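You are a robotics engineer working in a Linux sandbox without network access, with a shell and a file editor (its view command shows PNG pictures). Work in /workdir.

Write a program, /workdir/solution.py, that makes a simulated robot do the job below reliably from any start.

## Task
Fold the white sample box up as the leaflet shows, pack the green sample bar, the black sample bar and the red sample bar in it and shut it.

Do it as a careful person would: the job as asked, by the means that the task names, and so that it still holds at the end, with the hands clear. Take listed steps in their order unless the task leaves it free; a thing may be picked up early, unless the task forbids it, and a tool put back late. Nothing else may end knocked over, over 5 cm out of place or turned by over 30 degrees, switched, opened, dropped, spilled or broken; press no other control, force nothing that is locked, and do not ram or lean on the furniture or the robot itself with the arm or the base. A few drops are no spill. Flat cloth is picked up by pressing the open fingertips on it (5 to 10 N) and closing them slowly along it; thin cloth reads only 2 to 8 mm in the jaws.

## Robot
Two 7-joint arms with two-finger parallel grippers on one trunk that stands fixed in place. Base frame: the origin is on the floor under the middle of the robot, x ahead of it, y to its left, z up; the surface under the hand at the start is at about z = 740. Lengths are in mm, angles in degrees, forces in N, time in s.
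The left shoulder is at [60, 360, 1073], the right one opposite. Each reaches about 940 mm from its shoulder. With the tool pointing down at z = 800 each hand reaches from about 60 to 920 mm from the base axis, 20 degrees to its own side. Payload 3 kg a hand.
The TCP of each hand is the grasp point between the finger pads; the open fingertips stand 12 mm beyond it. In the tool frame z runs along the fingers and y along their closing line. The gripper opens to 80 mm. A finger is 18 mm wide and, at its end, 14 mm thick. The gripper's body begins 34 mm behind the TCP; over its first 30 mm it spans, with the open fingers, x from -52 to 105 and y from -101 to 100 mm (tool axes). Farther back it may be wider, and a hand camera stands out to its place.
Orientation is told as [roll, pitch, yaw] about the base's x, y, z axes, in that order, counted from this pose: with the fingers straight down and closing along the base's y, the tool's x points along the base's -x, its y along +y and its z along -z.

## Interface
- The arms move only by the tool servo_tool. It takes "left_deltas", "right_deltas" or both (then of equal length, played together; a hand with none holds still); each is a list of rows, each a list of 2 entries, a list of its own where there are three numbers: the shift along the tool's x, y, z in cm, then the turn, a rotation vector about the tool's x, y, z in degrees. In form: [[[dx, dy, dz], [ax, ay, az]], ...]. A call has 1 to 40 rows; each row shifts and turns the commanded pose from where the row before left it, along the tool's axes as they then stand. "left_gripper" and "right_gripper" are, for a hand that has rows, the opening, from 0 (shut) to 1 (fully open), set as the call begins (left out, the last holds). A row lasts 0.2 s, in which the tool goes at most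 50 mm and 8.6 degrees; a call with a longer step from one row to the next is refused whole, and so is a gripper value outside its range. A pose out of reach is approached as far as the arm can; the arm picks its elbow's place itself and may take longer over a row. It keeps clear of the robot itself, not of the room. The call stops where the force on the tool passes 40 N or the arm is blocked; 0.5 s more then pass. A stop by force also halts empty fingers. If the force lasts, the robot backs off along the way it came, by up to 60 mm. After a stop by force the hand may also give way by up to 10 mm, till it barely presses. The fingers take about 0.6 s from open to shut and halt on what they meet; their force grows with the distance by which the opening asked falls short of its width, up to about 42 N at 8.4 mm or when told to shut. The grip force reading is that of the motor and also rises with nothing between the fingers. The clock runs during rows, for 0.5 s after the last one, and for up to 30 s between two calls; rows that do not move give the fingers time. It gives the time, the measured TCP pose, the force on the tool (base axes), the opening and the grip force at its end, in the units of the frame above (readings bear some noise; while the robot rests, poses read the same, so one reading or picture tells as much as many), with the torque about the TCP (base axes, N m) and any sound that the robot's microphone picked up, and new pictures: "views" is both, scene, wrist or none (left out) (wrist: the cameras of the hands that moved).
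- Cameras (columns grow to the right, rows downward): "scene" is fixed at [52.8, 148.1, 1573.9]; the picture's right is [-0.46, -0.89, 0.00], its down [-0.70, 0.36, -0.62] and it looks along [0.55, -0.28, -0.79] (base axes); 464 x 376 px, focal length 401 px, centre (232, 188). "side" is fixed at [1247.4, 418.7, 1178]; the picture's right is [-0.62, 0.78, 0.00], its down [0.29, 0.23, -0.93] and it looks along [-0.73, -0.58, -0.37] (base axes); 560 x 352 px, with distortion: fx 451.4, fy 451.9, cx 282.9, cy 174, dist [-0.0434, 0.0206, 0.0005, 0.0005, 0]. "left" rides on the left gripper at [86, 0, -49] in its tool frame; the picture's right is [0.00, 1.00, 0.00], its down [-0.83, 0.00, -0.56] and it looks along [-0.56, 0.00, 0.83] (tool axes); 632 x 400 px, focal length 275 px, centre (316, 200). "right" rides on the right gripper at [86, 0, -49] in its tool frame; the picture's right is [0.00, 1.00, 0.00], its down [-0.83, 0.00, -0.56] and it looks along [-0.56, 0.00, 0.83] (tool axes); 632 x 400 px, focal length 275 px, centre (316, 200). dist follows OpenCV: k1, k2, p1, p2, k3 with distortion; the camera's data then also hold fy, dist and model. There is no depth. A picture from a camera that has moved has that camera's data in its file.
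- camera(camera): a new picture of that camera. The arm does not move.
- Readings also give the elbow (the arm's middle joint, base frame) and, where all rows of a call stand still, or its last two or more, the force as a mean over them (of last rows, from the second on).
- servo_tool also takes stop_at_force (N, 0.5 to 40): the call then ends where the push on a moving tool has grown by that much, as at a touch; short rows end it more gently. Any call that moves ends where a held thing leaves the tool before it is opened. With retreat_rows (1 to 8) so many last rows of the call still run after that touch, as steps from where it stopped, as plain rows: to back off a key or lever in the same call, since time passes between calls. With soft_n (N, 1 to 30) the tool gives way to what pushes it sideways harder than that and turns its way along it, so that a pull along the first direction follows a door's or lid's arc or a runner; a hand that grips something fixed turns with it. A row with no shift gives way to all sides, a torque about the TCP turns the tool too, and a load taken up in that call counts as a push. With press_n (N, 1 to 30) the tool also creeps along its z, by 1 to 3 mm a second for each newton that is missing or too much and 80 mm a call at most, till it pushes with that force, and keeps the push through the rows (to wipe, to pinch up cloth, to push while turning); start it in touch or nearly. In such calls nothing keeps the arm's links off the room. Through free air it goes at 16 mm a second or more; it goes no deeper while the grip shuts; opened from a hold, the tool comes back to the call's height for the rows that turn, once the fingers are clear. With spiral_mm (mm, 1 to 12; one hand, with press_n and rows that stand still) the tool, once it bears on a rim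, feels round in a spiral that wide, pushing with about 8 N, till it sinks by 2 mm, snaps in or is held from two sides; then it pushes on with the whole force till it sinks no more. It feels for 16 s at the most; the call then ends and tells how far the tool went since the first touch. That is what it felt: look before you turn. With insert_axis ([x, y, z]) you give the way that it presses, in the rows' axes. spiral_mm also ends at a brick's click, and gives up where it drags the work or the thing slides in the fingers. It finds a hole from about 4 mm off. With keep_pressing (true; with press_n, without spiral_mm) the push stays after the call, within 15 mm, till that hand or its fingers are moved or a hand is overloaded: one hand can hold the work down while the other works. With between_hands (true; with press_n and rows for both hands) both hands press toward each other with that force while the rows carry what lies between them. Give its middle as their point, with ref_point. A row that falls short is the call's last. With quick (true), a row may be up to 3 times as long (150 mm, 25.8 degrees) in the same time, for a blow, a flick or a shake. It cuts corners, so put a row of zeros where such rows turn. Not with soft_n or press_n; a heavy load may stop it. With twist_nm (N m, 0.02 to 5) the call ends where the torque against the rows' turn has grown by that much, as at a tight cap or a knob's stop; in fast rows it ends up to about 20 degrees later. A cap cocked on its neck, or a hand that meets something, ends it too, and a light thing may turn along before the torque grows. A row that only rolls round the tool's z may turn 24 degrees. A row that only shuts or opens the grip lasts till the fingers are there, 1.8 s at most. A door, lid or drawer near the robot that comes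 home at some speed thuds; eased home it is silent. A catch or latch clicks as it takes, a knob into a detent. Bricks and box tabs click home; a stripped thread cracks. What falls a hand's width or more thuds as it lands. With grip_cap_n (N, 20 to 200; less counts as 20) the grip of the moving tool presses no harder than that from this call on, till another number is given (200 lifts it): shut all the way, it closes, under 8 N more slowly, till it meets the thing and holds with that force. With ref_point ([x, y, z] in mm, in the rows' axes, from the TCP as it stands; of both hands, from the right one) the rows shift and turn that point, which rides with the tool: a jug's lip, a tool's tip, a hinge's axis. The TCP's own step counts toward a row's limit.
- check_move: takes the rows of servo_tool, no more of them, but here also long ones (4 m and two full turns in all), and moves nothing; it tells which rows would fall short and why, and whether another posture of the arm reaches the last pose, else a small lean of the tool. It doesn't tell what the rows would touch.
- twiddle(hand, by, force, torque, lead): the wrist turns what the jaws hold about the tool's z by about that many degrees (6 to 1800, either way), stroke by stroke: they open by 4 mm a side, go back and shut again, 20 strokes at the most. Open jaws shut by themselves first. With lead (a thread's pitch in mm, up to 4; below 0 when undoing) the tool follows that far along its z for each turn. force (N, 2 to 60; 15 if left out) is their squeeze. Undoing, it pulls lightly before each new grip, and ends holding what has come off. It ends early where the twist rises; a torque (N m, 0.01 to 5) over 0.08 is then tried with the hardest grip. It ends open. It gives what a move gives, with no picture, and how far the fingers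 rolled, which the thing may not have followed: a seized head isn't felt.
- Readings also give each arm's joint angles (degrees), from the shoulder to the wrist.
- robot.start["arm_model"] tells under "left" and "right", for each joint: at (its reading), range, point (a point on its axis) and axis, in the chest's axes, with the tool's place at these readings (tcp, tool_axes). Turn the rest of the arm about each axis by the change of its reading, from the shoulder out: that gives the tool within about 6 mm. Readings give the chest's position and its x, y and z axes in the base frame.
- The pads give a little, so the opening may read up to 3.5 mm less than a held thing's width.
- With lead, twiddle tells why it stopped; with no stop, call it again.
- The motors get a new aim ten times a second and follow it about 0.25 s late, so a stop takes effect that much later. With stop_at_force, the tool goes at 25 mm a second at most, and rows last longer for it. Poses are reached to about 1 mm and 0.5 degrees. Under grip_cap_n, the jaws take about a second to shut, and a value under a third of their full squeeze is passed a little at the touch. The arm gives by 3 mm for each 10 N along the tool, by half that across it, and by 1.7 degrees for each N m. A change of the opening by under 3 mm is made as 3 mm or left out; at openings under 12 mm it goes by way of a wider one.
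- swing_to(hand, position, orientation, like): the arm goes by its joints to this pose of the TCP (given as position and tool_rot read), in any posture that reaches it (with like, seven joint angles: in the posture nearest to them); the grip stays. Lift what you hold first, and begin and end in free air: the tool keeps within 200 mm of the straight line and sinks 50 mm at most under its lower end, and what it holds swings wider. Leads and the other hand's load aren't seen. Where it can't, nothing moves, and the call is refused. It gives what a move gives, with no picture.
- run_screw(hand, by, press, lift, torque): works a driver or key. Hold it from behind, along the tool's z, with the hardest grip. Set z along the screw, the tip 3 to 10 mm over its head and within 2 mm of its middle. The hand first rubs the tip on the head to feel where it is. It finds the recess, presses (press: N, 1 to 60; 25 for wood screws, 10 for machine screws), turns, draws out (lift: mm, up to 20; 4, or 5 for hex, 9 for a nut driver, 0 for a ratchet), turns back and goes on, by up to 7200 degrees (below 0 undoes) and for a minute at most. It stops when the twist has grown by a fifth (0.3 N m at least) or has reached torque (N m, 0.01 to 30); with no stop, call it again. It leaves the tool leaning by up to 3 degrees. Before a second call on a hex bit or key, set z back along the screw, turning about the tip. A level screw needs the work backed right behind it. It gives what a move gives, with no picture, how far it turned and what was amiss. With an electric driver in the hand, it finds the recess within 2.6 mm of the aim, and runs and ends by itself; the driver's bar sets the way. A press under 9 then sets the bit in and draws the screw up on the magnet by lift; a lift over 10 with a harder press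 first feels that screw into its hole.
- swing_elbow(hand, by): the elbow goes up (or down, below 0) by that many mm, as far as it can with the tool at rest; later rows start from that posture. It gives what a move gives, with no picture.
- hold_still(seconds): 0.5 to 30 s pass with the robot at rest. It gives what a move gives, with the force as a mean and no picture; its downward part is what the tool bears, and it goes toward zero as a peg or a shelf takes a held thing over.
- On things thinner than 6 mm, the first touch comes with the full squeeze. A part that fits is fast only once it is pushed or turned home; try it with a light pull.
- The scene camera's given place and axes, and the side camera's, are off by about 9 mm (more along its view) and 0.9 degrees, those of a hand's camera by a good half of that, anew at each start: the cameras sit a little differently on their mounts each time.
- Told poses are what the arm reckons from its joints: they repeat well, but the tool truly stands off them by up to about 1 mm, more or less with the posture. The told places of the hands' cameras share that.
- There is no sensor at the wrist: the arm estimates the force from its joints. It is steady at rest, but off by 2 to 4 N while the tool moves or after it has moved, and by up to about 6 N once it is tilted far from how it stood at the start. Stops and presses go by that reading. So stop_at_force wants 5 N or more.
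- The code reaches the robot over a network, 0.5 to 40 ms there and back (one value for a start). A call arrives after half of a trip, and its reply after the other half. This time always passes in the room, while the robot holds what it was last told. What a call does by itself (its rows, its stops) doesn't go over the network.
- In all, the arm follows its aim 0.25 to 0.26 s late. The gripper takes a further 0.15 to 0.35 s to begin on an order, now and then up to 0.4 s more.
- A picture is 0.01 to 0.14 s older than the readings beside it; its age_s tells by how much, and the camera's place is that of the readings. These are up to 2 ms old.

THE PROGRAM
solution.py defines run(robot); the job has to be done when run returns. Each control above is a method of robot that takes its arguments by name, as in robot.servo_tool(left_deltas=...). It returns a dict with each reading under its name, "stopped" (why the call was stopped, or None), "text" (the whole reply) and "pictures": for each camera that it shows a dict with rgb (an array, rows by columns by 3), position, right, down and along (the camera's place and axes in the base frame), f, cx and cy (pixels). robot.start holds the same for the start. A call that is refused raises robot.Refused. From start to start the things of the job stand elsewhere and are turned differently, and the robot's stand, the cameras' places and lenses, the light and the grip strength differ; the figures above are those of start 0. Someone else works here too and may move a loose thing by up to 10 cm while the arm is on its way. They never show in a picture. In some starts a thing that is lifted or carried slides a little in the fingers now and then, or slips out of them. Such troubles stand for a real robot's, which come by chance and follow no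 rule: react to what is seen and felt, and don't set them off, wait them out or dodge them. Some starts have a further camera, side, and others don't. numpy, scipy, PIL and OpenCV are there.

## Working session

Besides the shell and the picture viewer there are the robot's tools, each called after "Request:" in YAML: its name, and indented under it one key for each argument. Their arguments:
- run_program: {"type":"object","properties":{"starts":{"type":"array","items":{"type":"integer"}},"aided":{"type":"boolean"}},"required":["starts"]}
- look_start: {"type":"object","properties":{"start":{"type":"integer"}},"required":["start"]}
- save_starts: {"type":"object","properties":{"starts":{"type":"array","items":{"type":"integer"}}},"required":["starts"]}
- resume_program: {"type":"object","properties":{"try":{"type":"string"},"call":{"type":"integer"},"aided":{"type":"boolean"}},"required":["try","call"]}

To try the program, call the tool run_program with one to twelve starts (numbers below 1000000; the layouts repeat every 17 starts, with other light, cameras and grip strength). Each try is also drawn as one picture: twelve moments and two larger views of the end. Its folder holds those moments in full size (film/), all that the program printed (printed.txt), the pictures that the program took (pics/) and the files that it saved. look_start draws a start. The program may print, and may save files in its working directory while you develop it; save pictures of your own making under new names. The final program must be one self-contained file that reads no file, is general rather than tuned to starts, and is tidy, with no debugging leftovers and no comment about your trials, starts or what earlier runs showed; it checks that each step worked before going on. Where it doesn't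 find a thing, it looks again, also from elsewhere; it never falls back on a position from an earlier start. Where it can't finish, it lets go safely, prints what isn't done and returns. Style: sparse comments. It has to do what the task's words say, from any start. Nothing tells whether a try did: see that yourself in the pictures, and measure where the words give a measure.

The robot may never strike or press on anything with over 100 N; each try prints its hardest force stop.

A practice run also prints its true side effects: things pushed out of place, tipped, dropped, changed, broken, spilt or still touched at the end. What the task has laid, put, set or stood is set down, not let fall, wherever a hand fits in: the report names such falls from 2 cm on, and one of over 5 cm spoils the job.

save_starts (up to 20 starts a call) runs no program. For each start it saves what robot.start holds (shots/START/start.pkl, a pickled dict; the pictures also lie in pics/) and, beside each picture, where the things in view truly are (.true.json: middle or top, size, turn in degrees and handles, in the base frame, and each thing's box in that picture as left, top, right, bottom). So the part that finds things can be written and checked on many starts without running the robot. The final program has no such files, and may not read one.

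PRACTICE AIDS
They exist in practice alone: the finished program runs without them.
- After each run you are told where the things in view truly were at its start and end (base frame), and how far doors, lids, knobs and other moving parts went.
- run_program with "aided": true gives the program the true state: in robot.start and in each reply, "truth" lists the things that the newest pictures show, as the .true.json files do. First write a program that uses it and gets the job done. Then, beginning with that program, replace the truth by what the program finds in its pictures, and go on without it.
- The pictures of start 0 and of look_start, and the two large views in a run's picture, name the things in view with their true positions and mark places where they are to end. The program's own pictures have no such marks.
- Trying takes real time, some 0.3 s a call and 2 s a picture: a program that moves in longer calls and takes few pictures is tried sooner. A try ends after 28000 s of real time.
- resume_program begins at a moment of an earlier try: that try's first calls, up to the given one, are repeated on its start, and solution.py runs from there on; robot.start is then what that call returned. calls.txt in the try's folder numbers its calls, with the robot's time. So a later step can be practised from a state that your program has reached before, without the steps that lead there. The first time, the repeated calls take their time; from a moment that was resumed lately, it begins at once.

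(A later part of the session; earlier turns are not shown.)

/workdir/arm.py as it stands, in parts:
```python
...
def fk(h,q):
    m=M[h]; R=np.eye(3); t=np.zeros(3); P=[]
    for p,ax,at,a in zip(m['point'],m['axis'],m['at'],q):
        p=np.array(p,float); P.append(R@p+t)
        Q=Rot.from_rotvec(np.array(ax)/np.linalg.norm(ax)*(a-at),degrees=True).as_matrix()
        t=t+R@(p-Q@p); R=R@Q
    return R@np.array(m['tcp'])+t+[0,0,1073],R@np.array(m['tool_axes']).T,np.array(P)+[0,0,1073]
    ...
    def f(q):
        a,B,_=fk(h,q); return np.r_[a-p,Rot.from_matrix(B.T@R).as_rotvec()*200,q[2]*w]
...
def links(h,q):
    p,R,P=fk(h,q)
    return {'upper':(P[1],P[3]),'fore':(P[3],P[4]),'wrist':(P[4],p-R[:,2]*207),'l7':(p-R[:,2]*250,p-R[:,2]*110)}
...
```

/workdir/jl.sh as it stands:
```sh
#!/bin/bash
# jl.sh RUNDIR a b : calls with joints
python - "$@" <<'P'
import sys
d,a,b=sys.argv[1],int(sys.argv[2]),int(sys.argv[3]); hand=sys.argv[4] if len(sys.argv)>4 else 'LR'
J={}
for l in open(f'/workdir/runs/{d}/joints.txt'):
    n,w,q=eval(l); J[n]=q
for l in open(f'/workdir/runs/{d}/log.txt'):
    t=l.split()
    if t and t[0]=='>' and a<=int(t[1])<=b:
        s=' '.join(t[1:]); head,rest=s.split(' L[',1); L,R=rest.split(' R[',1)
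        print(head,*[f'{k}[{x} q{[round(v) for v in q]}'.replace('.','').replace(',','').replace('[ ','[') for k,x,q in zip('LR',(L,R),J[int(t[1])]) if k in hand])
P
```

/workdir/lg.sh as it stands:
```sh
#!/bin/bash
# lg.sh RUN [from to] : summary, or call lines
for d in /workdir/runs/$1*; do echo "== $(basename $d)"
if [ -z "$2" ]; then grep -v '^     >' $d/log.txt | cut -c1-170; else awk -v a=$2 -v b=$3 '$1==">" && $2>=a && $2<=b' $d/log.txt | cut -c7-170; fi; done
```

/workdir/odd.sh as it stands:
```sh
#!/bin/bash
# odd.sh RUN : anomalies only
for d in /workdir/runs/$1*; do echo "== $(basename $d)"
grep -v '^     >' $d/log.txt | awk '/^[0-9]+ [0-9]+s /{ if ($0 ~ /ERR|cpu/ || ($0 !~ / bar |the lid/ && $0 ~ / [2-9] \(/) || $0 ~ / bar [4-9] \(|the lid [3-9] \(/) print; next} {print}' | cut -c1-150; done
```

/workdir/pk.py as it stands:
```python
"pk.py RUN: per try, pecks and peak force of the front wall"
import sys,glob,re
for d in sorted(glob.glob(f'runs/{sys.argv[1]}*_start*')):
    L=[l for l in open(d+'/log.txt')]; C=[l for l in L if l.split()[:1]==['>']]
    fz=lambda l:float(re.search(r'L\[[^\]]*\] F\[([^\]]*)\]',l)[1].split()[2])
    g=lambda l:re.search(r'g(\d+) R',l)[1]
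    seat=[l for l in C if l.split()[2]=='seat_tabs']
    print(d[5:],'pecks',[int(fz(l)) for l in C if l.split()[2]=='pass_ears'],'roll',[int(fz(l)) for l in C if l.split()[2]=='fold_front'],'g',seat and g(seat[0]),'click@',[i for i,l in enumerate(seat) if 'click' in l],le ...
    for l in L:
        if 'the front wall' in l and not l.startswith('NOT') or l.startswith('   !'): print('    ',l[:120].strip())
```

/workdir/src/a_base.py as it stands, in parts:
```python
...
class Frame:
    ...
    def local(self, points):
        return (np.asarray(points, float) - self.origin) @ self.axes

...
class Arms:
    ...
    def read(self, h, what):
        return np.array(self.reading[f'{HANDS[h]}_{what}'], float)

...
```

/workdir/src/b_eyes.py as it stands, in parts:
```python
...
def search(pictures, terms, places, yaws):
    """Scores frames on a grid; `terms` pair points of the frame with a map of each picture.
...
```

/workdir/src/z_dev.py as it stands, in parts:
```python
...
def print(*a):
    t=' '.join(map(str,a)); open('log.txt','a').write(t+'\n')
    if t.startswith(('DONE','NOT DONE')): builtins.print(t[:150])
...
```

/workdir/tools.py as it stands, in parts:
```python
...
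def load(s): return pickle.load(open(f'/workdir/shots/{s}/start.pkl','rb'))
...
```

```bash
cd /workdir; cp -r src src_bak100; ./odd.sh 100 | grep -v "held thing left" | grep -v "the lid [12] " | grep -v "^      right\|^      left"; python pk.py 100 | grep pecks
```

```text
== 100_start110
   bar error 352 black [-5. -1.  0. -0.] [768.0, -90.0, 749.0] 0
389 854s the black bar 4 (544,57,-0)   
DONE 965
== 100_start111
rolling over the front wall: the double wall is not between the fingers
179 410s the front wall 1 (503,2,2) wt=13  cpu40
240 543s the front wall 2 (504,1,3) fw=89 wt=81 iw=98 s+=89 fe+=90 s-=89 fe-=90  
   ! 386 stopped in row 2 (left hand): the force on the tool passed its limit a
packing the green bar: stopped in row 2 (left hand): the force on the tool passed its limit at 40 N (the readings are from after the stop); the comman
   ! 389 stopped in row 1 (left hand): the force on the tool passed its limit a
   ! 461 stopped in row 3 (right hand): the force on the tool passed its limit 
packing the red bar: stopped in row 3 (right hand): the force on the tool passed its limit at 40 N (the readings are from after the stop); the command
packing the red bar: the bar has moved
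494 1050s the red bar 4 (544,8,-0)   
508 1077s the red bar 5 (544,8,-0)   
DONE 1143
== 100_start112
   ! 333 stopped in row 2 (left hand): the force on the tool passed its limit a
packing the green bar: stopped in row 2 (left hand): the force on the tool passed its limit at 40 N (the readings are from after the stop); the comman
433 915s the red bar 4 (546,8,1)   
448 943s the red bar 5 (546,8,1)   
DONE 1011
== 100_start113
packing the red bar: no bar under the finger
packing the red bar: the bar has moved
   ! 414 stopped in row 9 (right hand): the arm was blocked; the commanded pose
packing the red bar: stopped in row 9 (right hand): the arm was blocked; the commanded pose is now the measured one
423 917s the red bar 4 (543,63,-0)   
432 936s the red bar 5 (543,63,-0)   
   ! 436 stopped in row 9 (right hand): the arm was blocked; the commanded pose
packing the red bar: stopped in row 9 (right hand): the arm was blocked; the commanded pose is now the measured one
445 958s the red bar 6 (543,63,-0)   
456 988s the red bar 7 (543,63,-0)   
466 1007s the red bar 8 (543,63,-0)   
480 1034s the red bar 9 (543,63,-0)   
DONE 1103
== 100_start114
   ! 411 stopped in row 2 (right hand): the force on the tool changed by as muc
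DONE 934
== 100_start115
DONE 970
== 100_start116
   ! 331 stopped in row 3 (right hand): the force on the tool passed its limit 
packing the green bar: stopped in row 3 (right hand): the force on the tool passed its limit at 40 N (the readings are from after the stop); the comma
412 882s the black bar 4 (545,-43,0)   
DONE 999
== 100_start117
rolling over the front wall: the double wall is not between the fingers
177 410s the front wall 1 (501,4,-2) wt=11  cpu40
236 544s the front wall 2 (501,3,-2) fw=89 wt=80 iw=99 s+=89 fe+=90 s-=89 fe-=90  
   ! 407 stopped in row 3 (right hand): the force on the tool passed its limit 
packing the black bar: stopped in row 3 (right hand): the force on the tool passed its limit at 40 N (the readings are from after the stop); the comma
482 1046s the red bar 4 (544,7,-0)   
496 1073s the red bar 5 (544,7,-0)   
DONE 1140
== 100_start118
   ! 413 stopped in row 2 (left hand): the force on the tool changed by as much
DONE 943
== 100_start119
DONE 935
100_start110 pecks [-1, 5, 6, 8, 15, -3, 4, 4, 7, 6] roll [0, -1, 2, 6, 4, 1, -1, -1, 1] g 9 click@ [6] 15
100_start111 pecks [1, -2, 0, 0, -1, -2, 3, 7, 13, 11, 17, 0, 5, 4, 5, 8] roll [0, -1, -1, 0, 1, 1, 1, -2, 6, 8, 2, 8, 6, 3, 0, 1, 6] g 0 click@ [12] 21
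100_start112 pecks [1, 5, 8, 11, 16, -1, 3, 4, 7, 6] roll [4, 6, 7, 7, 3, -1, 2, 4] g 9 click@ [6] 15
100_start113 pecks [2, 5, 8, 9, 17, 1, 5, 7, 9, 8] roll [3, 0, 5, 0, 6, 6, 4, -1, 2, 4] g 9 click@ [8] 15
100_start114 pecks [1, 4, 8, 8, 11, 18, 0, 4, 5, 9, 8] roll [2, 5, 2, 6, 4, 4, 2, 3, 3, 6] g 9 click@ [10] 16
100_start115 pecks [3, 7, 6, 11, 16, 0, 6, 8, 12, 10] roll [3, 5, 2, 6, 6, 4, 2, 1, 4] g 9 click@ [6] 15
100_start116 pecks [3, 6, 8, 10, 17, 1, 5, 8, 10, 9] roll [3, 4, 7, 4, 2, 1, 1, 3] g 18 click@ [9] 18
100_start117 pecks [0, -1, -1, 0, -1, 0, 4, 7, 9, 9, 16, 0, 5, 4, 7, 8] roll [-1, -1, -1, -1, -1, 0, 0, 0, 5, 6, 7, 6, 3, 1, 2, 5] g 0 click@ [16] 21
100_start118 pecks [2, 5, 9, 13, 19, 2, 5, 6, 9, 10] roll [2, 6, 5, 2, 7, 5, 0, 1, 3] g 9 click@ [6] 15
100_start119 pecks [4, 5, 11, 11, 18, 1, 7, 7, 10, 10] roll [5, 6, 8, 8, 5, 5, 2, 3, 5] g 9 click@ [9] 14
```

```bash
cd /workdir && f(){ ./lg.sh 100_start$1 $2 $3 | grep -v "view\|straighten" | sed 's/\. / /g; s/\.\]/]/g' | cut -c1-130; }; f 113 380 480 | sed 's/L\[[^g]*g[0-9]* //'; python - <<'EOF'
import pickle
for s,n in ((113,'red'),):
    S=pickle.load(open(f'runs/100_start{s}/shots.pkl','rb')); last=None
    for c,h,d,T in S:
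        t=T.get(n+' sample bar')
        if t and t['centre']!=last: print(s,c,d,t['centre'],t['yaw']); last=t['centre']
EOF
```

```text
== 100_start113
 380 spread R[-3 1 9] F[ 1 -0 0] g0
 381 spread R[-3 1 9] F[ 0 -0 -0] g52
 382 spread R[ 58 0 201] F[-0 0 0] g45
 386 slide_bar R[ -51 -140 281] F[ 1 0 -0] g0
 387 hover R[ 273 -286 126] F[ 1 -0 -0] g0
 389 slide_bar R[ 321 -270 50] F[-0 -0 1] g0
 390 slide_bar R[ 321 -270 29] F[ 0 -0 1] g0
 391 slide_bar R[ 321 -270 12] F[ 0 -1 -0] g0
 392 let_go R[ 305 -273 59] F[-0 0 -0] g0
 393 let_go R[ 305 -273 199] F[ 2 0 -1] g0
 400 slide_bar R[ 49 -136 380] F[ 0 1 -1] g0
 401 hover R[ 273 -287 128] F[ 1 -1 1] g0
 403 let_go R[ 257 -290 176] F[ 1 -1 0] g0
 404 let_go R[ 257 -290 200] F[ 0 -1 -1] g0
 411 slide_bar R[ 49 -135 380] F[-0 -0 -0] g0
 412 hover R[ 280 -343 125] F[-0 -0 1] g0
 414 slide_bar R[ 330 -368 69] F[-0 -1 0] g0
 415 let_go R[ 315 -369 117] F[-0 -1 -1] g0
 416 let_go R[ 315 -369 201] F[ 1 -1 -0] g0
 424 spread R[-2 -4 30] F[1 0 0] g0
 425 spread R[-3 -4 8] F[ 1 0 -0] g0
 426 spread R[-2 1 8] F[ 1 1 -1] g0
 427 spread R[-2 1 8] F[1 0 0] g52
 428 spread R[ 57 0 200] F[-1 0 -0] g44
 433 slide_bar R[ -50 -135 280] F[ 0 -0 0] g0
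 434 hover R[ 279 -347 127] F[-0 -0 1] g0
 436 slide_bar R[ 329 -371 52] F[ 1 -0 1] g0
 437 let_go R[ 313 -372 100] F[ 0 -1 -0] g0
 438 let_go R[ 313 -372 201] F[-1 -0 -1] g0
 446 slide_bar R[ 49 -135 380] F[ 1 -1 -0] g0
 447 hover R[ 280 -345 127] F[-0 -0 0] g0
 449 slide_bar R[ 330 -370 52] F[-0 -0 -1] g0
 450 slide_bar R[ 330 -370 29] F[ 0 -1 1] g0
 451 slide_bar R[ 331 -370 21] F[ 0 -2 0] g0
 452 slide_bar R[ 111 -252 18] F[3 1 9] g0
 457 slide_bar R[ -50 -135 280] F[ 1 -0 -0] g0
 458 hover R[ 92 -258 134] F[-0 -1 -0] g0
 460 slide_bar R[ 115 -262 52] F[0 1 1] g0
 461 slide_bar R[ 114 -262 29] F[1 0 0] g0
 462 slide_bar R[ 114 -262 21] F[-1 1 0] g0
 463 slide_bar R[ 118 -232 21] F[ 1 -4 7] g0
 467 carry_bar R[ -50 -136 280] F[ 0 -0 -0] g54
 468 hover R[ 117 -229 109] F[ 1 -0 0] g54
 470 carry_bar R[ 120 -229 56] F[ 1 -2 0] g54
 471 carry_bar R[ 120 -229 6] F[0 1 1] g54
 472 carry_bar R[ 120 -229 6] F[-2 1 4] g40
 473 carry_bar R[-2 1 33] F[ 1 -0 -2] g40
 474 carry_bar R[-2 1 15] F[ 0 -0 -2] g40
 475 carry_bar R[-3 1 9] F[-1 -1 3] g40
 476 carry_bar R[-3 1 9] F[ 0 -0 0] g47
 477 carry_bar R[ 58 -1 200] F[-0 1 -1] g47
113 3 survey [863.0, -209.0, 749.0] -128.0
113 395 packing the red bar [871.0, -310.0, 749.0] -123.0
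113 455 packing the red bar [660.0, -196.0, 749.0] -118.0
113 465 packing the red bar [662.0, -166.0, 749.0] -115.0
113 479 packing the red bar [540.0, 64.0, 752.0] -90.0
113 495 shutting the lid [547.0, 66.0, 752.0] -90.0
```

```bash
cd /workdir && g(){ grep -B4 -A5 "^   ! $2 " runs/100_start$1/log.txt | sed 's/\. / /g; s/\.\]/]/g; s/  */ /g' | cut -c1-140; echo; }; g 111 386; g 111 461; g 112 333; g 116 331; g 117 407
```

```text
 > 381 hover L[215 51 126] F[-1 2 -1] g0 R[ -30 -250 330] F[ 0 -0 -0] g34
 > 383 slide_bar L[256 32 50] F[-1 1 -1] g0 R[ -30 -250 330] F[ 0 0 -1] g34
 > 384 slide_bar L[256 32 27] F[-0 2 -2] g0 R[ -30 -250 330] F[ 1 0 -1] g34
 > 385 slide_bar L[256 31 20] F[-1 2 -2] g0 R[ -30 -250 330] F[ 1 -0 -1] g34
 ! 386 stopped in row 2 (left hand): the force on the tool passed its limit a
 left [797 40 773] [ 19 64 7 67 -10 35 -175] [ 0 3 -1] [-2 1 0]
 right [ 514 -242 1082] [ 25 -14 -10 132 -3 62 -73] [ 1 1 -1] [0 3 1]
 > 388 slide_bar L[256 32 21] F[ 0 3 -1] g2 R[ -30 -250 330] F[ 1 1 -1] g34
packing the green bar: stopped in row 2 (left hand): the force on the tool passed its limit at 40 N (the readings are from after the stop); 
 ! 389 stopped in row 1 (left hand): the force on the tool passed its limit a

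 > 456 hover L[-30 250 330] F[-2 0 -3] g0 R[ 256 -302 132] F[-1 0 -0] g0
 > 458 slide_bar L[-30 250 330] F[-2 -0 -2] g0 R[ 278 -299 49] F[-0 1 -0] g0
 > 459 slide_bar L[-30 250 330] F[-3 -0 -2] g0 R[ 278 -299 26] F[ 0 -0 1] g0
 > 460 slide_bar L[-30 250 330] F[-3 -0 -3] g0 R[ 278 -299 19] F[-0 1 0] g0
 ! 461 stopped in row 3 (right hand): the force on the tool passed its limit 
 left [ 516 258 1082] [ 21 -14 -8 133 -2 62 -76] [-2 -0 -2] [-1 0 3]
 right [ 820 -292 771] [ 4 61 2 68 -2 48 -179] [0 0 0] [1 2 1]
 > 463 slide_bar L[-30 250 330] F[-2 -0 -2] g0 R[ 277 -299 19] F[0 0 0] g7
packing the red bar: stopped in row 3 (right hand): the force on the tool passed its limit at 40 N (the readings are from after the stop); t
 > 464 let_go L[-30 250 330] F[-2 -0 -2] g0 R[ 277 -299 19] F[ 0 -1 0] g17

 > 328 hover L[198 34 129] F[ 0 1 -1] g0 R[ -32 -250 330] F[ 1 1 -1] g34
 > 330 slide_bar L[231 17 48] F[0 0 0] g0 R[ -32 -250 330] F[0 1 0] g34
 > 331 slide_bar L[231 18 27] F[1 1 1] g0 R[ -32 -250 330] F[0 2 0] g34
 > 332 slide_bar L[231 18 20] F[ 1 0 -1] g0 R[ -32 -250 330] F[0 2 0] g34
 ! 333 stopped in row 2 (left hand): the force on the tool passed its limit a
 left [776 26 772] [ 20 63 8 68 -10 39 -175] [-1 0 1] [-0 -2 -1]
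 right [ 516 -245 1082] [ 14 -14 0 132 0 62 -76] [0 2 0] [-2 -3 2]
 > 335 slide_bar L[231 17 20] F[-1 0 1] g0 R[ -32 -250 330] F[1 2 0] g34
packing the green bar: stopped in row 2 (left hand): the force on the tool passed its limit at 40 N (the readings are from after the stop); 
 > 336 let_go L[223 21 69] F[-1 1 0] g0 R[ -32 -250 330] F[1 2 0] g34

 > 326 hover L[-30 250 330] F[ 2 -1 -1] g0 R[214 3 125] F[-1 -1 -0] g0
 > 328 slide_bar L[-30 250 330] F[ 1 0 -0] g0 R[262 25 51] F[-1 -1 0] g0
 > 329 slide_bar L[-30 250 330] F[ 1 0 -0] g0 R[261 25 29] F[-2 -1 2] g0
 > 330 slide_bar L[-30 250 330] F[ 1 -0 -1] g0 R[261 24 19] F[-0 -1 2] g0
 ! 331 stopped in row 3 (right hand): the force on the tool passed its limit 
 left [ 514 206 1082] [ 23 -12 -4 130 -1 62 -70] [ 2 0 -1] [3 2 1]
 right [802 -20 770] [ 17 66 10 65 -16 30 -172] [ 0 -2 1] [ 1 -0 -0]
 > 333 slide_bar L[-30 250 330] F[ 2 -0 -1] g0 R[261 25 19] F[-0 -1 1] g9
packing the green bar: stopped in row 3 (right hand): the force on the tool passed its limit at 40 N (the readings are from after the stop);
 > 334 let_go L[-30 250 330] F[ 1 -0 -1] g0 R[261 24 19] F[ 1 -1 0] g19

 > 402 hover L[-29 250 329] F[ 0 -1 -0] g47 R[234 -98 125] F[ 2 0 -0] g0
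 > 404 slide_bar L[-29 250 329] F[ 0 -1 0] g47 R[284 -83 52] F[ 0 -0 -1] g0
 > 405 slide_bar L[-29 250 329] F[ 0 -1 -0] g47 R[284 -83 29] F[ 2 0 -2] g0
 > 406 slide_bar L[-29 250 329] F[ 0 -1 0] g47 R[284 -83 22] F[ 1 -1 -0] g0
 ! 407 stopped in row 3 (right hand): the force on the tool passed its limit 
 left [ 513 258 1081] [ 12 -15 1 133 0 61 -78] [ 0 -1 0] [ 0 0 -1]
 right [824 -75 774] [ 12 66 12 65 -18 32 -172] [ 0 -1 1] [ 2 3 -1]
 > 409 slide_bar L[-29 250 329] F[-0 -1 0] g47 R[284 -84 22] F[ 0 -1 1] g10
packing the black bar: stopped in row 3 (right hand): the force on the tool passed its limit at 40 N (the readings are from after the stop);
 > 410 let_go L[-29 250 329] F[ 0 -1 0] g57 R[284 -83 21] F[-1 -0 0] g0
```

```bash
cd /workdir && ./jl.sh runs/100_start113 387 391 R | cut -c1-170; ./jl.sh runs/100_start113 412 415 R | cut -c1-170;  ./jl.sh runs/100_start113 434 437 R | cut -c1-170; ./jl.sh runs/100_start113 447 452 R | cut -c1-170; grep -v "^     >" runs/100_start113/log.txt | tail -22 | cut -c1-140; ls runs/100_start113/pics | tail -42 | grep png | tr '\n' ' '
```

```text
339 760s the green bar 1 (543,58,-0)   
353 786s the green bar 2 (543,58,-0)   
363 808s the black bar 1 (543,58,-0)   
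377 835s the black bar 2 (543,58,-0)   
385 850s the red bar 1 (543,63,-0)   
packing the red bar: no bar under the finger
399 877s the red bar 2 (543,63,-0)   
packing the red bar: the bar has moved
410 896s the red bar 3 (543,63,-0)   
   ! 414 stopped in row 9 (right hand): the arm was blocked; the commanded pose
packing the red bar: stopped in row 9 (right hand): the arm was blocked; the commanded pose is now the measured one
423 917s the red bar 4 (543,63,-0)   
432 936s the red bar 5 (543,63,-0)   
   ! 436 stopped in row 9 (right hand): the arm was blocked; the commanded pose
packing the red bar: stopped in row 9 (right hand): the arm was blocked; the commanded pose is now the measured one
445 958s the red bar 6 (543,63,-0)   
456 988s the red bar 7 (543,63,-0)   
466 1007s the red bar 8 (543,63,-0)   
480 1034s the red bar 9 (543,63,-0)   
499 1070s the lid 1 (550,65,-1) bw=88 lid=76 w+=87 w-=87  
516 1103s the lid 2 (550,65,-1) wt=90 iw=89 lid=92 ERR lf-35 w+-9 w--9 
DONE 1103
494_left.png 495_right.png 497_left.png 498_right.png 501_right.png 508_left.png 509_right.png 512_right.png 519_left.png 520_right.png 523_right.png 533_left.png 534_right.png 550_left.png 551_right.png 553_left.png 554_right.png 567_left.png 568_right.png 570_left.png 571_right.png Traceback (most recent call last):
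  File "<stdin>", line 4, in <module>
FileNotFoundError: [Errno 2] No such file or directory: '/workdir/runs/runs/100_start113/joints.txt'
Traceback (most recent call last):
  File "<stdin>", line 4, in <module>
FileNotFoundError: [Errno 2] No such file or directory: '/workdir/runs/runs/100_start113/joints.txt'
Traceback (most recent call last):
  File "<stdin>", line 4, in <module>
FileNotFoundError: [Errno 2] No such file or directory: '/workdir/runs/runs/100_start113/joints.txt'
Traceback (most recent call last):
  File "<stdin>", line 4, in <module>
FileNotFoundError: [Errno 2] No such file or directory: '/workdir/runs/runs/100_start113/joints.txt'
```

```bash
cd /workdir && for r in "387 391" "412 415" "434 437" "447 452"; do ./jl.sh 100_start113 $r R | cut -c1-170; done; ls runs/100_start113/pics | grep png | sed -n '60,100p' | tr '\n' ' '
```

```text
387 hover R[273 -286 126] F[1 -0 -0] g0 q[0 45 12 88 -15 31 -197]
389 slide_bar R[321 -270 50] F[-0 -0 1] g0 q[6 62 6 68 -9 32 -176]
390 slide_bar R[321 -270 29] F[0 -0 1] g0 q[6 65 6 66 -9 31 -176]
391 slide_bar R[321 -270 12] F[0 -1 -0] g0 q[7 67 6 65 -9 30 -176]
412 hover R[280 -343 125] F[-0 -0 1] g0 q[8 46 2 84 -35 40 -178]
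414 slide_bar R[330 -368 69] F[-0 -1 0] g0 q[-3 60 10 69 -14 35 -173]
415 let_go R[315 -369 117] F[-0 -1 -1] g0 q[-4 51 11 77 -14 35 -172]
434 hover R[279 -347 127] F[-0 -0 1] g0 q[1 46 10 84 -43 42 -174]
436 slide_bar R[329 -371 52] F[1 -0 1] g0 q[-9 63 18 68 -25 35 -168]
437 let_go R[313 -372 100] F[0 -1 -0] g0 q[-11 54 19 76 -24 36 -167]
447 hover R[280 -345 127] F[-0 -0 0] g0 q[5 46 5 84 -39 41 -176]
449 slide_bar R[330 -370 52] F[-0 -0 -1] g0 q[-5 62 12 68 -17 34 -171]
450 slide_bar R[330 -370 29] F[0 -1 1] g0 q[-5 65 12 66 -18 33 -171]
451 slide_bar R[331 -370 21] F[0 -2 0] g0 q[-4 66 12 65 -18 33 -171]
452 slide_bar R[111 -252 18] F[3 1 9] g0 q[-1 41 17 109 -20 32 -167]
402_right.png 405_right.png 411_left.png 412_right.png 416_right.png 426_left.png 427_right.png 434_left.png 435_right.png 439_right.png 446_left.png 447_right.png 449_left.png 450_right.png 453_right.png 457_left.png 458_right.png 460_left.png 461_right.png 465_right.png 471_left.png 472_right.png 474_left.png 475_right.png 483_left.png 484_right.png 487_right.png 494_left.png 495_right.png 497_left.png 498_right.png 501_right.png 508_left.png 509_right.png 512_right.png 519_left.png 520_right.png 523_right.png 533_left.png 534_right.png 550_left.png 
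```

View /workdir/runs/100_start113/film.png

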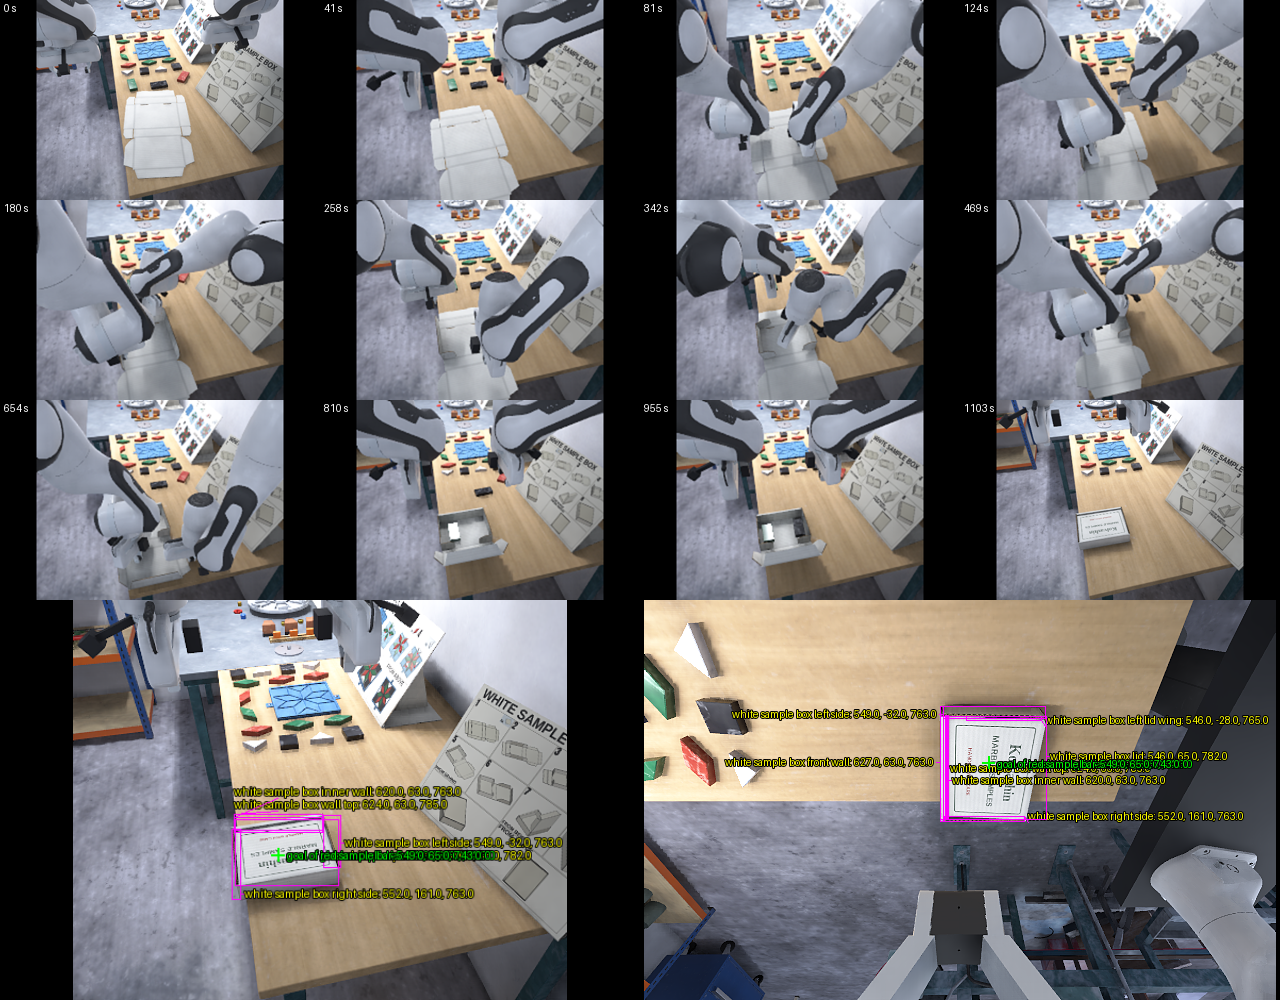

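```bash
cd /workdir && cat arm.py | head -90; sed -n 1,200p dry2.py | cut -c1-220
```

```text
import numpy as np
from scipy.spatial.transform import Rotation as Rot
from scipy.optimize import least_squares
from tools import load
M=load(0)['arm_model']
def fk(h,q):
    m=M[h]; R=np.eye(3); t=np.zeros(3); P=[]
    for p,ax,at,a in zip(m['point'],m['axis'],m['at'],q):
        p=np.array(p,float); P.append(R@p+t)
        Q=Rot.from_rotvec(np.array(ax)/np.linalg.norm(ax)*(a-at),degrees=True).as_matrix()
        t=t+R@(p-Q@p); R=R@Q
    return R@np.array(m['tcp'])+t+[0,0,1073],R@np.array(m['tool_axes']).T,np.array(P)+[0,0,1073]
def ik(h,p,R,q0=None,w=.02):
    lo,hi=np.array(M[h]['range']).T
    q0=np.array(M[h]['at'],float) if q0 is None else np.array(q0,float)
    def f(q):
        a,B,_=fk(h,q); return np.r_[a-p,Rot.from_matrix(B.T@R).as_rotvec()*200,q[2]*w]
    s=least_squares(f,np.clip(q0,lo+1.1,hi-1.1),bounds=(lo+1,hi-1)); return s.x,np.linalg.norm(s.fun[:6])
def segd(a,b,c,d):
    t=np.linspace(0,1,25)[:,None]; A=a+(b-a)*t; B=c+(d-c)*t
    return np.linalg.norm(A[:,None]-B[None],axis=2).min()
def links(h,q):
    p,R,P=fk(h,q)
    return {'upper':(P[1],P[3]),'fore':(P[3],P[4]),'wrist':(P[4],p-R[:,2]*207),'l7':(p-R[:,2]*250,p-R[:,2]*110)}
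def armarm(ql,qr):
    A,B=links('left',ql),links('right',qr)
    return sorted((round(segd(*A[i],*B[j])),i,j) for i in A for j in B)[:3]

def nominal(h,p,R):
    k=1 if h=='left' else -1; w=p-R[:,2]*207; az=np.degrees(np.arctan2(w[1]-360*k,w[0]-60))
    x=R@np.array([-1.,0,0]); yaw=np.degrees(np.arctan2(x[1],x[0])); j7=(-k*az+k*yaw+225)%360-225
    return ik(h,p,R,[-k*az,35,0,105,0,45,max(j7,-205)])
"kinematic dry run of src: python dry2.py starts margin"
import sys,json,numpy as np,geo,arm,traceback
from tools import load,truth
from scipy.spatial.transform import Rotation as Rot
G={}; exec(''.join(open(f'src/{f}.py').read() for f in ('a_base','b_eyes','c_job')),G); globals().update({k:v for k,v in G.items() if k[0]!='_'})
MARGIN=int(sys.argv[2]) if len(sys.argv)>2 else 8
geo.pts.__defaults__=(14,)
KEY={'front':'fw','top':'wt','inner':'iw','back':'bw','lid':'lid','flap':'lf'}
for s_,n in ((1,'r'),(-1,'l')): KEY.update({('side',s_):n+'s',('wing',s_):n+'lw',('ear',s_,1):n+'fe',('ear',s_,-1):n+'be'})
class Fake:
    class Refused(Exception): pass
    def __init__(s,n):
        s.start=load(n); s.r=dict(s.start); s.T=truth(n); s.t=0; s.calls=0; s.g={1:80,-1:80}; s.worst={}
        s.p={h:(np.array(s.r[HANDS[h]+'_position']),Rot.from_euler('xyz',s.r[HANDS[h]+'_tool_rot'],degrees=True).as_matrix()@DOWN) for h in HANDS}
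        l=s.T['sample box leaflet']; s.leaf=Frame(*l['centre'][:2],l['yaw']+180)
    def reply(s):
        s.calls+=1
        for h,(p,R) in s.p.items():
            s.r[HANDS[h]+'_position']=p; s.r[HANDS[h]+'_tool_rot']=Rot.from_matrix(R@DOWN).as_euler('xyz',degrees=True)
            f=s.where()[0]
            s.r[HANDS[h]+'_grip_width']=(s.g[h]>5)*s.g[h] or (40 if f=='carry_bar' else 9 if f in('pinch_front','seat_tabs') else 0)
        s.r['text']=''; return dict(s.r)
    def where(s):
        st=[f for f in traceback.extract_stack() if f.filename=='<string>' and f.name not in('go','move','servo','grip','step','work','<lambda>','run','lean')]
        return (st[-1].name,st[-1].lineno-NB) if st else ('',0)
    def hold_still(s,seconds): s.t+=seconds; return s.reply()
    def servo_tool(s,**k):
        hs=[h for h in HANDS if HANDS[h]+'_deltas' in k]; n=len(k[HANDS[hs[0]]+'_deltas']); assert 1<=n<=40; s.t+=.5
        for h in hs:
            if HANDS[h]+'_gripper' in k: s.g[h]=80*k[HANDS[h]+'_gripper']; assert 0<=s.g[h]<=80
        for i in range(n):
            d=0
            for h in hs:
                a,b=map(np.array,k[HANDS[h]+'_deltas'][i]); p,R=s.p[h]; assert np.linalg.norm(a)<=5 and np.linalg.norm(b)<=8.6,(a,b,s.where())
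                s.p[h]=p+R@a*10,R@about(b); d=max(d,np.linalg.norm(a)*10)
            s.t+=max(.2,d/25 if 'stop_at_force' in k else 0)
            if i%3==1 or i==n-1: s.check(hs,i%6==1 or i==n-1)
        return s.reply()
    def note(s,kind,val,what,lim):
        if val<lim:
            key=(s.job.doing[-12:],kind); what=(what,*s.where())
            if key not in s.worst or val<s.worst[key][0]: s.worst[key]=(round(val),what)
    def check(s,hs,full):
        d=geo.handhand(s.p[1],s.g[1],s.p[-1],s.g[-1]); s.note('hh',*d,MARGIN)
        for h in hs:
            p,R=s.p[h]
            for k,P in geo.cloud(s.g[h]).items():
                Q=s.leaf.local(P@R.T+p); a=np.array([0,-169,265.])/314; w=Q-[0,96,0]; t=np.clip(w@a,0,314)
                d=np.linalg.norm(w-t[:,None]*a-np.c_[np.clip(w[:,0],-210,210),0*t,0*t],axis=1).min(); s.note('leaf',d,k,25)
            b=s.job.box
            if b is not None and p[2]<1000:
                c,e=geo.handcard(b.local(p),b.axes.T@R,s.g[h],{KEY[k]:v for k,v in s.job.angle.items()},-2000); s.note('card',*c,min(MARGIN,4)); s.job.doing.startswith('raising') or s.note('table',*e,MARGIN)
        if full:
            Q={}
            for h in HANDS:
                if h in hs or h not in s.Q: s.Q[h]=arm.nominal(HANDS[h],*s.p[h])
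                Q[h],e=s.Q[h]; s.note('reach',-e,(h,Q[h].round().tolist()),-.5); s.note('j6',Q[h][5],h,-12); s.note('j4',Q[h][3],h,50); s.note('j4max',174-Q[h][3],h,5)
            for a in arm.armarm(Q[1],Q[-1]): s.note('arm',a[0],a[1:],185 if 'fore' in a else 135)
    Q={}
NB=len((open('src/a_base.py').read()+open('src/b_eyes.py').read()).splitlines())
def lean(s,dirs,force,first,limit,enough=None):
    if limit==22: s.clicks=2
    s.move({h:[shifted(s.aim[h],d*(5 if d[2] else min(first,5)))] for h,d in dirs.items()},rest=8); return first+7 if first>2 else 4
Arms.lean=lean; Arms.straighten=lambda s,h,p:None
mv=Arms.move
def move(s,*a,**k): mv(s,*a,**k); return bool(k.get('feel'))
Arms.move=move
for n in map(int,sys.argv[1].split(',')):
    r=Fake(n); job=r.job=Job(r); T=r.T; b=T['white sample box']; box0=Frame(*b['centre'][:2],b['yaw']-90)
    bars={k:Bar(*T[k+' sample bar']['centre'][:2],T[k+' sample bar']['yaw']+90) for k in SLOTS}
    class Pic:
        wood=np.ones((4,4)); shows=lambda s,b:True; cover=lambda s,x:np.zeros((4,4),bool); project=lambda s,p:p[:,:2]; pick=lambda s,i,p:np.zeros(len(p))
    E=job.eyes; E.picture=lambda *a:Pic(); E.find_box=lambda *a:box0; E.calibrate=lambda *a:box0; E.table_edges=lambda p:map(int,json.load(open('edges.json'))[str(n)])
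    E.read_box=lambda p,box,angle,*a:(box,dict(angle[0])); E.find_bar=lambda p,name,*a:bars[name]
    E.find_leaflets=lambda p:[Frame(*r.leaf.world((0,96.5,0))[:2],r.leaf.yaw)]
    def wrap_(name,after):
        f=getattr(job,name)
        def g(*a): out=f(*a); after(out,*a); return out
        setattr(job,name,g)
    at=lambda v:Bar(*job.box.world((-3,v,0))[:2],0,3)
    wrap_('carry_bar',lambda o,h,k:bars.update({k:at(SLOTS[k])})); wrap_('spread',lambda o,*a:bars.update(green=at(60),black=at(-60)))
    wrap_('free_spot',lambda o,k,bar,p:(bars.update({k:Bar(*o,bar.yaw)}),print('  slide',k,bar.xy.round(),o.round())))
    if len(sys.argv)>3: ff=job.fold_front; job.fold_front=lambda:(job.angle.update(zip(('front','top','inner'),map(int,sys.argv[3].split(',')))),ff())
    import os
    def again(name,first):
        f=getattr(job,name)
        def g(*a):
            job.angle.update(first(*a)); f(*a)
        setattr(job,name,g)
    R=float(os.environ.get('R',0))
    if R:
        again('fold_side',lambda s:{('side',s):60*R}); again('fold_ear',lambda s,f:{('ear',s,f):60*R}); again('fold_flap',lambda:{'flap':84*R})
        again('fold_wing',lambda s:{('wing',s):37*R}); again('raise_back',lambda:{'back':28*R}); again('lower_lid',lambda:{'back':28+49*R,'lid':59*R*R})
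    job.doing="survey"; job.work()
    print('start',n,'time',round(r.t),'calls',r.calls)
    for k,v in r.worst.items():
        if k[1] in ('leaf','reach','arm','hh','j4','j4max') or 'front' in k[0] or 'ear' in k[0] or 'back' in k[0]: print('  ',k,v)
```

```bash
cd /workdir && cat > lf.py <<'EOF'
"lf.py RUNGLOB: nearest approach of the right arm's links to the true leaflet"
import sys,glob,pickle,numpy as np,arm
G={}; exec(open('src/a_base.py').read(),G); Frame=G['Frame']
for d in sorted(glob.glob('runs/'+sys.argv[1])):
    S=pickle.load(open(d+'/shots.pkl','rb')); l=[T['sample box leaflet'] for *_,T in S if 'sample box leaflet' in T][0]
    leaf=Frame(*l['centre'][:2],l['yaw']+180); rows=[]
    def dist(P):
        Q=leaf.local(P); a=np.array([0,-169,265.])/314; w=Q-[0,96,0]; t=np.clip(w@a,0,314)
        return np.linalg.norm(w-t[:,None]*a-np.c_[np.clip(w[:,0],-210,210),0*t,0*t],axis=1).min()
    for line in open(d+'/joints.txt'):
        n,w,q=eval(line); L=arm.links('right',q[1]); t=np.linspace(0,1,20)[:,None]
        rows.append((n,w,{k:round(dist(a+(b-a)*t)) for k,(a,b) in L.items()}))
    print(d)
    if len(sys.argv)>2:
        for r in rows:
            if str(r[0]) in sys.argv[2:]: print('  ',r)
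    else:
        print('  ',[(k,)+min((r[2][k],r[0],r[1]) for r in rows) for k in rows[0][2]])
EOF
python lf.py 100_start113 412 414 415 434 436 447 449 450 451 452 458 462; python lf.py '100_start*'; python lf.py '099_start*'
```

```text
runs/100_start113
   (412, 'hover', {'upper': 264, 'fore': 161, 'wrist': 161, 'l7': 122})
   (414, 'slide_bar', {'upper': 192, 'fore': 69, 'wrist': 69, 'l7': 70})
   (415, 'let_go', {'upper': 224, 'fore': 97, 'wrist': 97, 'l7': 77})
   (434, 'hover', {'upper': 256, 'fore': 157, 'wrist': 157, 'l7': 121})
   (436, 'slide_bar', {'upper': 171, 'fore': 53, 'wrist': 53, 'l7': 63})
   (447, 'hover', {'upper': 260, 'fore': 159, 'wrist': 159, 'l7': 122})
   (449, 'slide_bar', {'upper': 179, 'fore': 57, 'wrist': 57, 'l7': 65})
   (450, 'slide_bar', {'upper': 168, 'fore': 45, 'wrist': 45, 'l7': 59})
   (451, 'slide_bar', {'upper': 163, 'fore': 40, 'wrist': 40, 'l7': 57})
   (452, 'slide_bar', {'upper': 272, 'fore': 161, 'wrist': 161, 'l7': 133})
   (458, 'hover', {'upper': 329, 'fore': 240, 'wrist': 240, 'l7': 194})
   (462, 'slide_bar', {'upper': 313, 'fore': 197, 'wrist': 197, 'l7': 144})
runs/100_start110
   [('upper', 193, 403, 'carry_bar'), ('fore', 141, 403, 'carry_bar'), ('wrist', 141, 403, 'carry_bar'), ('l7', 119, 404, 'carry_bar')]
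runs/100_start111
   [('upper', 201, 490, 'slide_bar'), ('fore', 97, 490, 'slide_bar'), ('wrist', 97, 490, 'slide_bar'), ('l7', 87, 463, 'slide_bar')]
runs/100_start112
   [('upper', 268, 376, 'slide_bar'), ('fore', 169, 375, 'slide_bar'), ('wrist', 169, 375, 'slide_bar'), ('l7', 128, 375, 'slide_bar')]
runs/100_start113
   [('upper', 163, 451, 'slide_bar'), ('fore', 40, 451, 'slide_bar'), ('wrist', 40, 451, 'slide_bar'), ('l7', 57, 451, 'slide_bar')]
runs/100_start114
   [('upper', 168, 382, 'carry_bar'), ('fore', 123, 382, 'carry_bar'), ('wrist', 118, 393, 'lower_lid'), ('l7', 114, 393, 'lower_lid')]
runs/100_start115
   [('upper', 197, 356, 'slide_bar'), ('fore', 173, 20, 'drag'), ('wrist', 173, 20, 'drag'), ('l7', 147, 398, 'carry_bar')]
runs/100_start116
   [('upper', 318, 373, 'slide_bar'), ('fore', 200, 425, 'carry_bar'), ('wrist', 197, 425, 'carry_bar'), ('l7', 145, 425, 'carry_bar')]
runs/100_start117
   [('upper', 234, 424, 'slide_bar'), ('fore', 181, 20, 'drag'), ('wrist', 179, 497, 'lower_lid'), ('l7', 155, 466, 'carry_bar')]
runs/100_start118
   [('upper', 248, 353, 'carry_bar'), ('fore', 187, 20, 'drag'), ('wrist', 187, 20, 'drag'), ('l7', 152, 386, 'carry_bar')]
runs/100_start119
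   [('upper', 194, 388, 'carry_bar'), ('fore', 163, 388, 'carry_bar'), ('wrist', 163, 388, 'carry_bar'), ('l7', 150, 388, 'carry_bar')]
runs/099_start100
   [('upper', 234, 349, 'slide_bar'), ('fore', 182, 20, 'drag'), ('wrist', 176, 401, 'lower_lid'), ('l7', 152, 391, 'carry_bar')]
runs/099_start101
   [('upper', 246, 379, 'slide_bar'), ('fore', 187, 21, 'drag'), ('wrist', 187, 21, 'drag'), ('l7', 151, 379, 'slide_bar')]
runs/099_start102
   [('upper', 198, 379, 'carry_bar'), ('fore', 167, 379, 'carry_bar'), ('wrist', 167, 379, 'carry_bar'), ('l7', 151, 379, 'carry_bar')]
runs/099_start103
   [('upper', 178, 401, 'slide_bar'), ('fore', 127, 401, 'slide_bar'), ('wrist', 123, 420, 'lower_lid'), ('l7', 104, 401, 'slide_bar')]
runs/099_start104
   [('upper', 240, 389, 'carry_bar'), ('fore', 220, 320, 'lift_edge'), ('wrist', 170, 458, 'lower_lid'), ('l7', 166, 458, 'lower_lid')]
runs/099_start105
   [('upper', 281, 387, 'carry_bar'), ('fore', 183, 387, 'carry_bar'), ('wrist', 183, 387, 'carry_bar'), ('l7', 145, 387, 'carry_bar')]
runs/099_start106
   [('upper', 327, 369, 'slide_bar'), ('fore', 203, 411, 'slide_bar'), ('wrist', 193, 411, 'slide_bar'), ('l7', 140, 411, 'slide_bar')]
runs/099_start107
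   [('upper', 168, 388, 'slide_bar'), ('fore', 119, 388, 'slide_bar'), ('wrist', 119, 388, 'slide_bar'), ('l7', 104, 388, 'slide_bar')]
runs/099_start108
   [('upper', 205, 355, 'slide_bar'), ('fore', 139, 389, 'slide_bar'), ('wrist', 139, 389, 'slide_bar'), ('l7', 125, 389, 'slide_bar')]
runs/099_start109
   [('upper', 144, 456, 'slide_bar'), ('fore', 75, 456, 'slide_bar'), ('wrist', 75, 456, 'slide_bar'), ('l7', 76, 456, 'slide_bar')]
```

```bash
cd /workdir; python - <<'EOF'
import arm,numpy as np,glob,re
np.set_printoptions(precision=0,suppress=True)
for q in ([-4,66,12,65,-18,33,-171],[-1,41,17,109,-20,32,-167],[5,46,5,84,-39,41,-176]):
    p,R,P=arm.fk('right',q); print('tcp',p,'z',(R[:,2]*100),'wrist',P[4],'along',(P[4]-p)@R[:,2],'off',P[4]-p-R[:,2]*((P[4]-p)@R[:,2]),'elbow',P[3])
for d in sorted(glob.glob('runs/099_*')+glob.glob('runs/100_*')):
    L=[l for l in open(d+'/log.txt') if l.split()[:1]==['>']]
    i=[k for k,l in enumerate(L) if l.split()[2]=='lift_front'][0]; j=i
    while L[j-1].split()[2]=='lift_edge': j-=1
    def g(l):
        m=re.search(r'L\[([^\]]*)\] F\[([^\]]*)\] g\d+ R\[([^\]]*)\] F\[([^\]]*)\]',l); return [np.array(x.split(),float) for x in m.groups()]
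    r=[g(l) for l in L[j:i+1]]
    print(d[-3:],'probe z%.0f Fz%.0f|%.0f'%(r[2][0][2],r[1][1][2],r[2][1][2]),' '.join('%.0f/%.0f:%.0f,%.0f'%(a[0],a[2],f[0],f[2]) for a,f,_,_ in r[3:-1]),'| R %.0f->%.0f'%(r[0][2][0],r[-2][2][0]),'end',r[-1][1])
EOF
```

```text
tcp [ 871. -301.  773.] z [ 30.   2. -95.] wrist [ 727. -324.  944.] along -206.9149199999999 off [-82. -20. -26.] elbow [ 382. -365. 1128.]
tcp [ 659. -185.  774.] z [   1.    1. -100.] wrist [ 580. -231.  980.] along -206.9149199999998 off [-77. -43.  -2.] elbow [ 327. -341. 1260.]
tcp [ 818. -278.  870.] z [ 30. -32. -90.] wrist [ 685. -265. 1051.] along -206.91491999999985 off [-70. -53.  -5.] elbow [ 343. -328. 1233.]
100 probe z0 Fz0|2 185/1:1,-0 182/0:3,2 180/1:6,2 180/0:11,1 179/0:13,1 | R -41->-41 end [4. 3. 2.]
101 probe z-0 Fz4|3 185/-0:3,5 183/-0:6,6 181/-0:6,5 180/-0:11,3 180/0:14,3 179/0:15,3 178/0:17,3 | R -42->-44 end [5. 1. 3.]
102 probe z0 Fz3|9 185/0:2,4 183/0:2,6 181/0:5,5 181/1:10,5 179/1:13,4 179/0:14,2 | R -42->-44 end [2. 4. 3.]
103 probe z0 Fz0|2 185/1:0,0 183/0:2,2 180/1:2,3 180/0:7,2 179/1:9,2 178/1:12,2 | R -42->-43 end [3. 2. 2.]
104 probe z0 Fz2|6 184/1:2,5 182/1:2,5 180/1:4,7 179/1:10,5 178/1:13,4 178/1:13,6 178/1:15,5 | R -42->-43 end [3. 1. 1.]
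105 probe z0 Fz1|5 184/1:-0,1 182/0:1,3 180/0:5,2 179/0:9,0 179/0:10,2 178/1:13,2 | R -42->-43 end [3. 3. 0.]
106 probe z1 Fz-1|2 184/1:2,1 182/1:1,2 181/1:1,2 180/1:8,2 179/1:11,2 178/1:12,1 178/1:13,2 | R -40->-42 end [3. 2. 1.]
107 probe z0 Fz-0|1 185/1:-1,-2 181/1:0,2 180/1:3,1 180/1:9,1 179/1:10,0 178/1:11,0 | R -42->-43 end [ 2.  3. -1.]
108 probe z0 Fz1|2 186/0:1,2 182/0:3,3 180/0:3,3 180/0:7,4 179/0:11,2 178/0:14,2 | R -42->-43 end [3. 2. 2.]
109 probe z0 Fz-1|3 185/0:1,0 183/0:2,2 180/0:5,1 180/0:10,1 178/0:11,0 178/0:13,0 | R -41->-43 end [2. 0. 0.]
110 probe z1 Fz0|5 184/1:0,2 181/0:2,2 181/1:7,3 180/1:12,1 180/1:12,1 | R -43->-44 end [ 4.  1. -1.]
111 probe z0 Fz-0|2 185/0:1,1 181/0:1,1 180/0:4,2 179/0:10,1 179/1:11,-0 178/0:12,1 178/1:14,1 | R -41->-43 end [-1. -0.  0.]
112 probe z1 Fz2|3 184/1:3,4 181/1:4,3 181/0:9,3 179/1:13,2 179/1:15,3 179/1:16,2 | R -43->-44 end [3. 3. 0.]
113 probe z1 Fz0|3 184/1:2,2 182/1:3,4 181/1:6,2 179/1:12,2 179/1:13,2 179/1:14,2 | R -42->-43 end [2. 4. 0.]
114 probe z0 Fz-1|-0 186/1:1,-0 184/0:3,2 181/0:3,1 180/0:9,-0 180/0:12,1 179/1:12,0 | R -41->-42 end [4. 4. 1.]
115 probe z1 Fz1|4 184/1:2,2 181/0:3,2 180/1:5,3 179/0:9,1 177/0:11,0 177/0:14,1 | R -42->-44 end [4. 3. 1.]
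116 probe z1 Fz-2|3 184/1:1,1 181/1:1,2 180/1:4,2 180/1:8,1 179/1:12,1 178/1:12,1 177/1:13,1 | R -43->-45 end [ 4. -1. -0.]
117 probe z0 Fz0|2 184/1:1,0 182/0:3,2 181/0:8,1 180/0:11,1 180/1:13,1 | R -42->-43 end [ 1.  0. -1.]
118 probe z0 Fz1|5 184/0:2,3 182/0:2,2 180/1:6,3 179/1:10,2 179/0:14,2 | R -43->-43 end [5. 4. 1.]
119 probe z0 Fz-1|4 184/1:1,2 181/0:1,5 180/0:6,2 179/0:12,2 178/0:13,2 | R -41->-43 end [3. 3. 0.]
```

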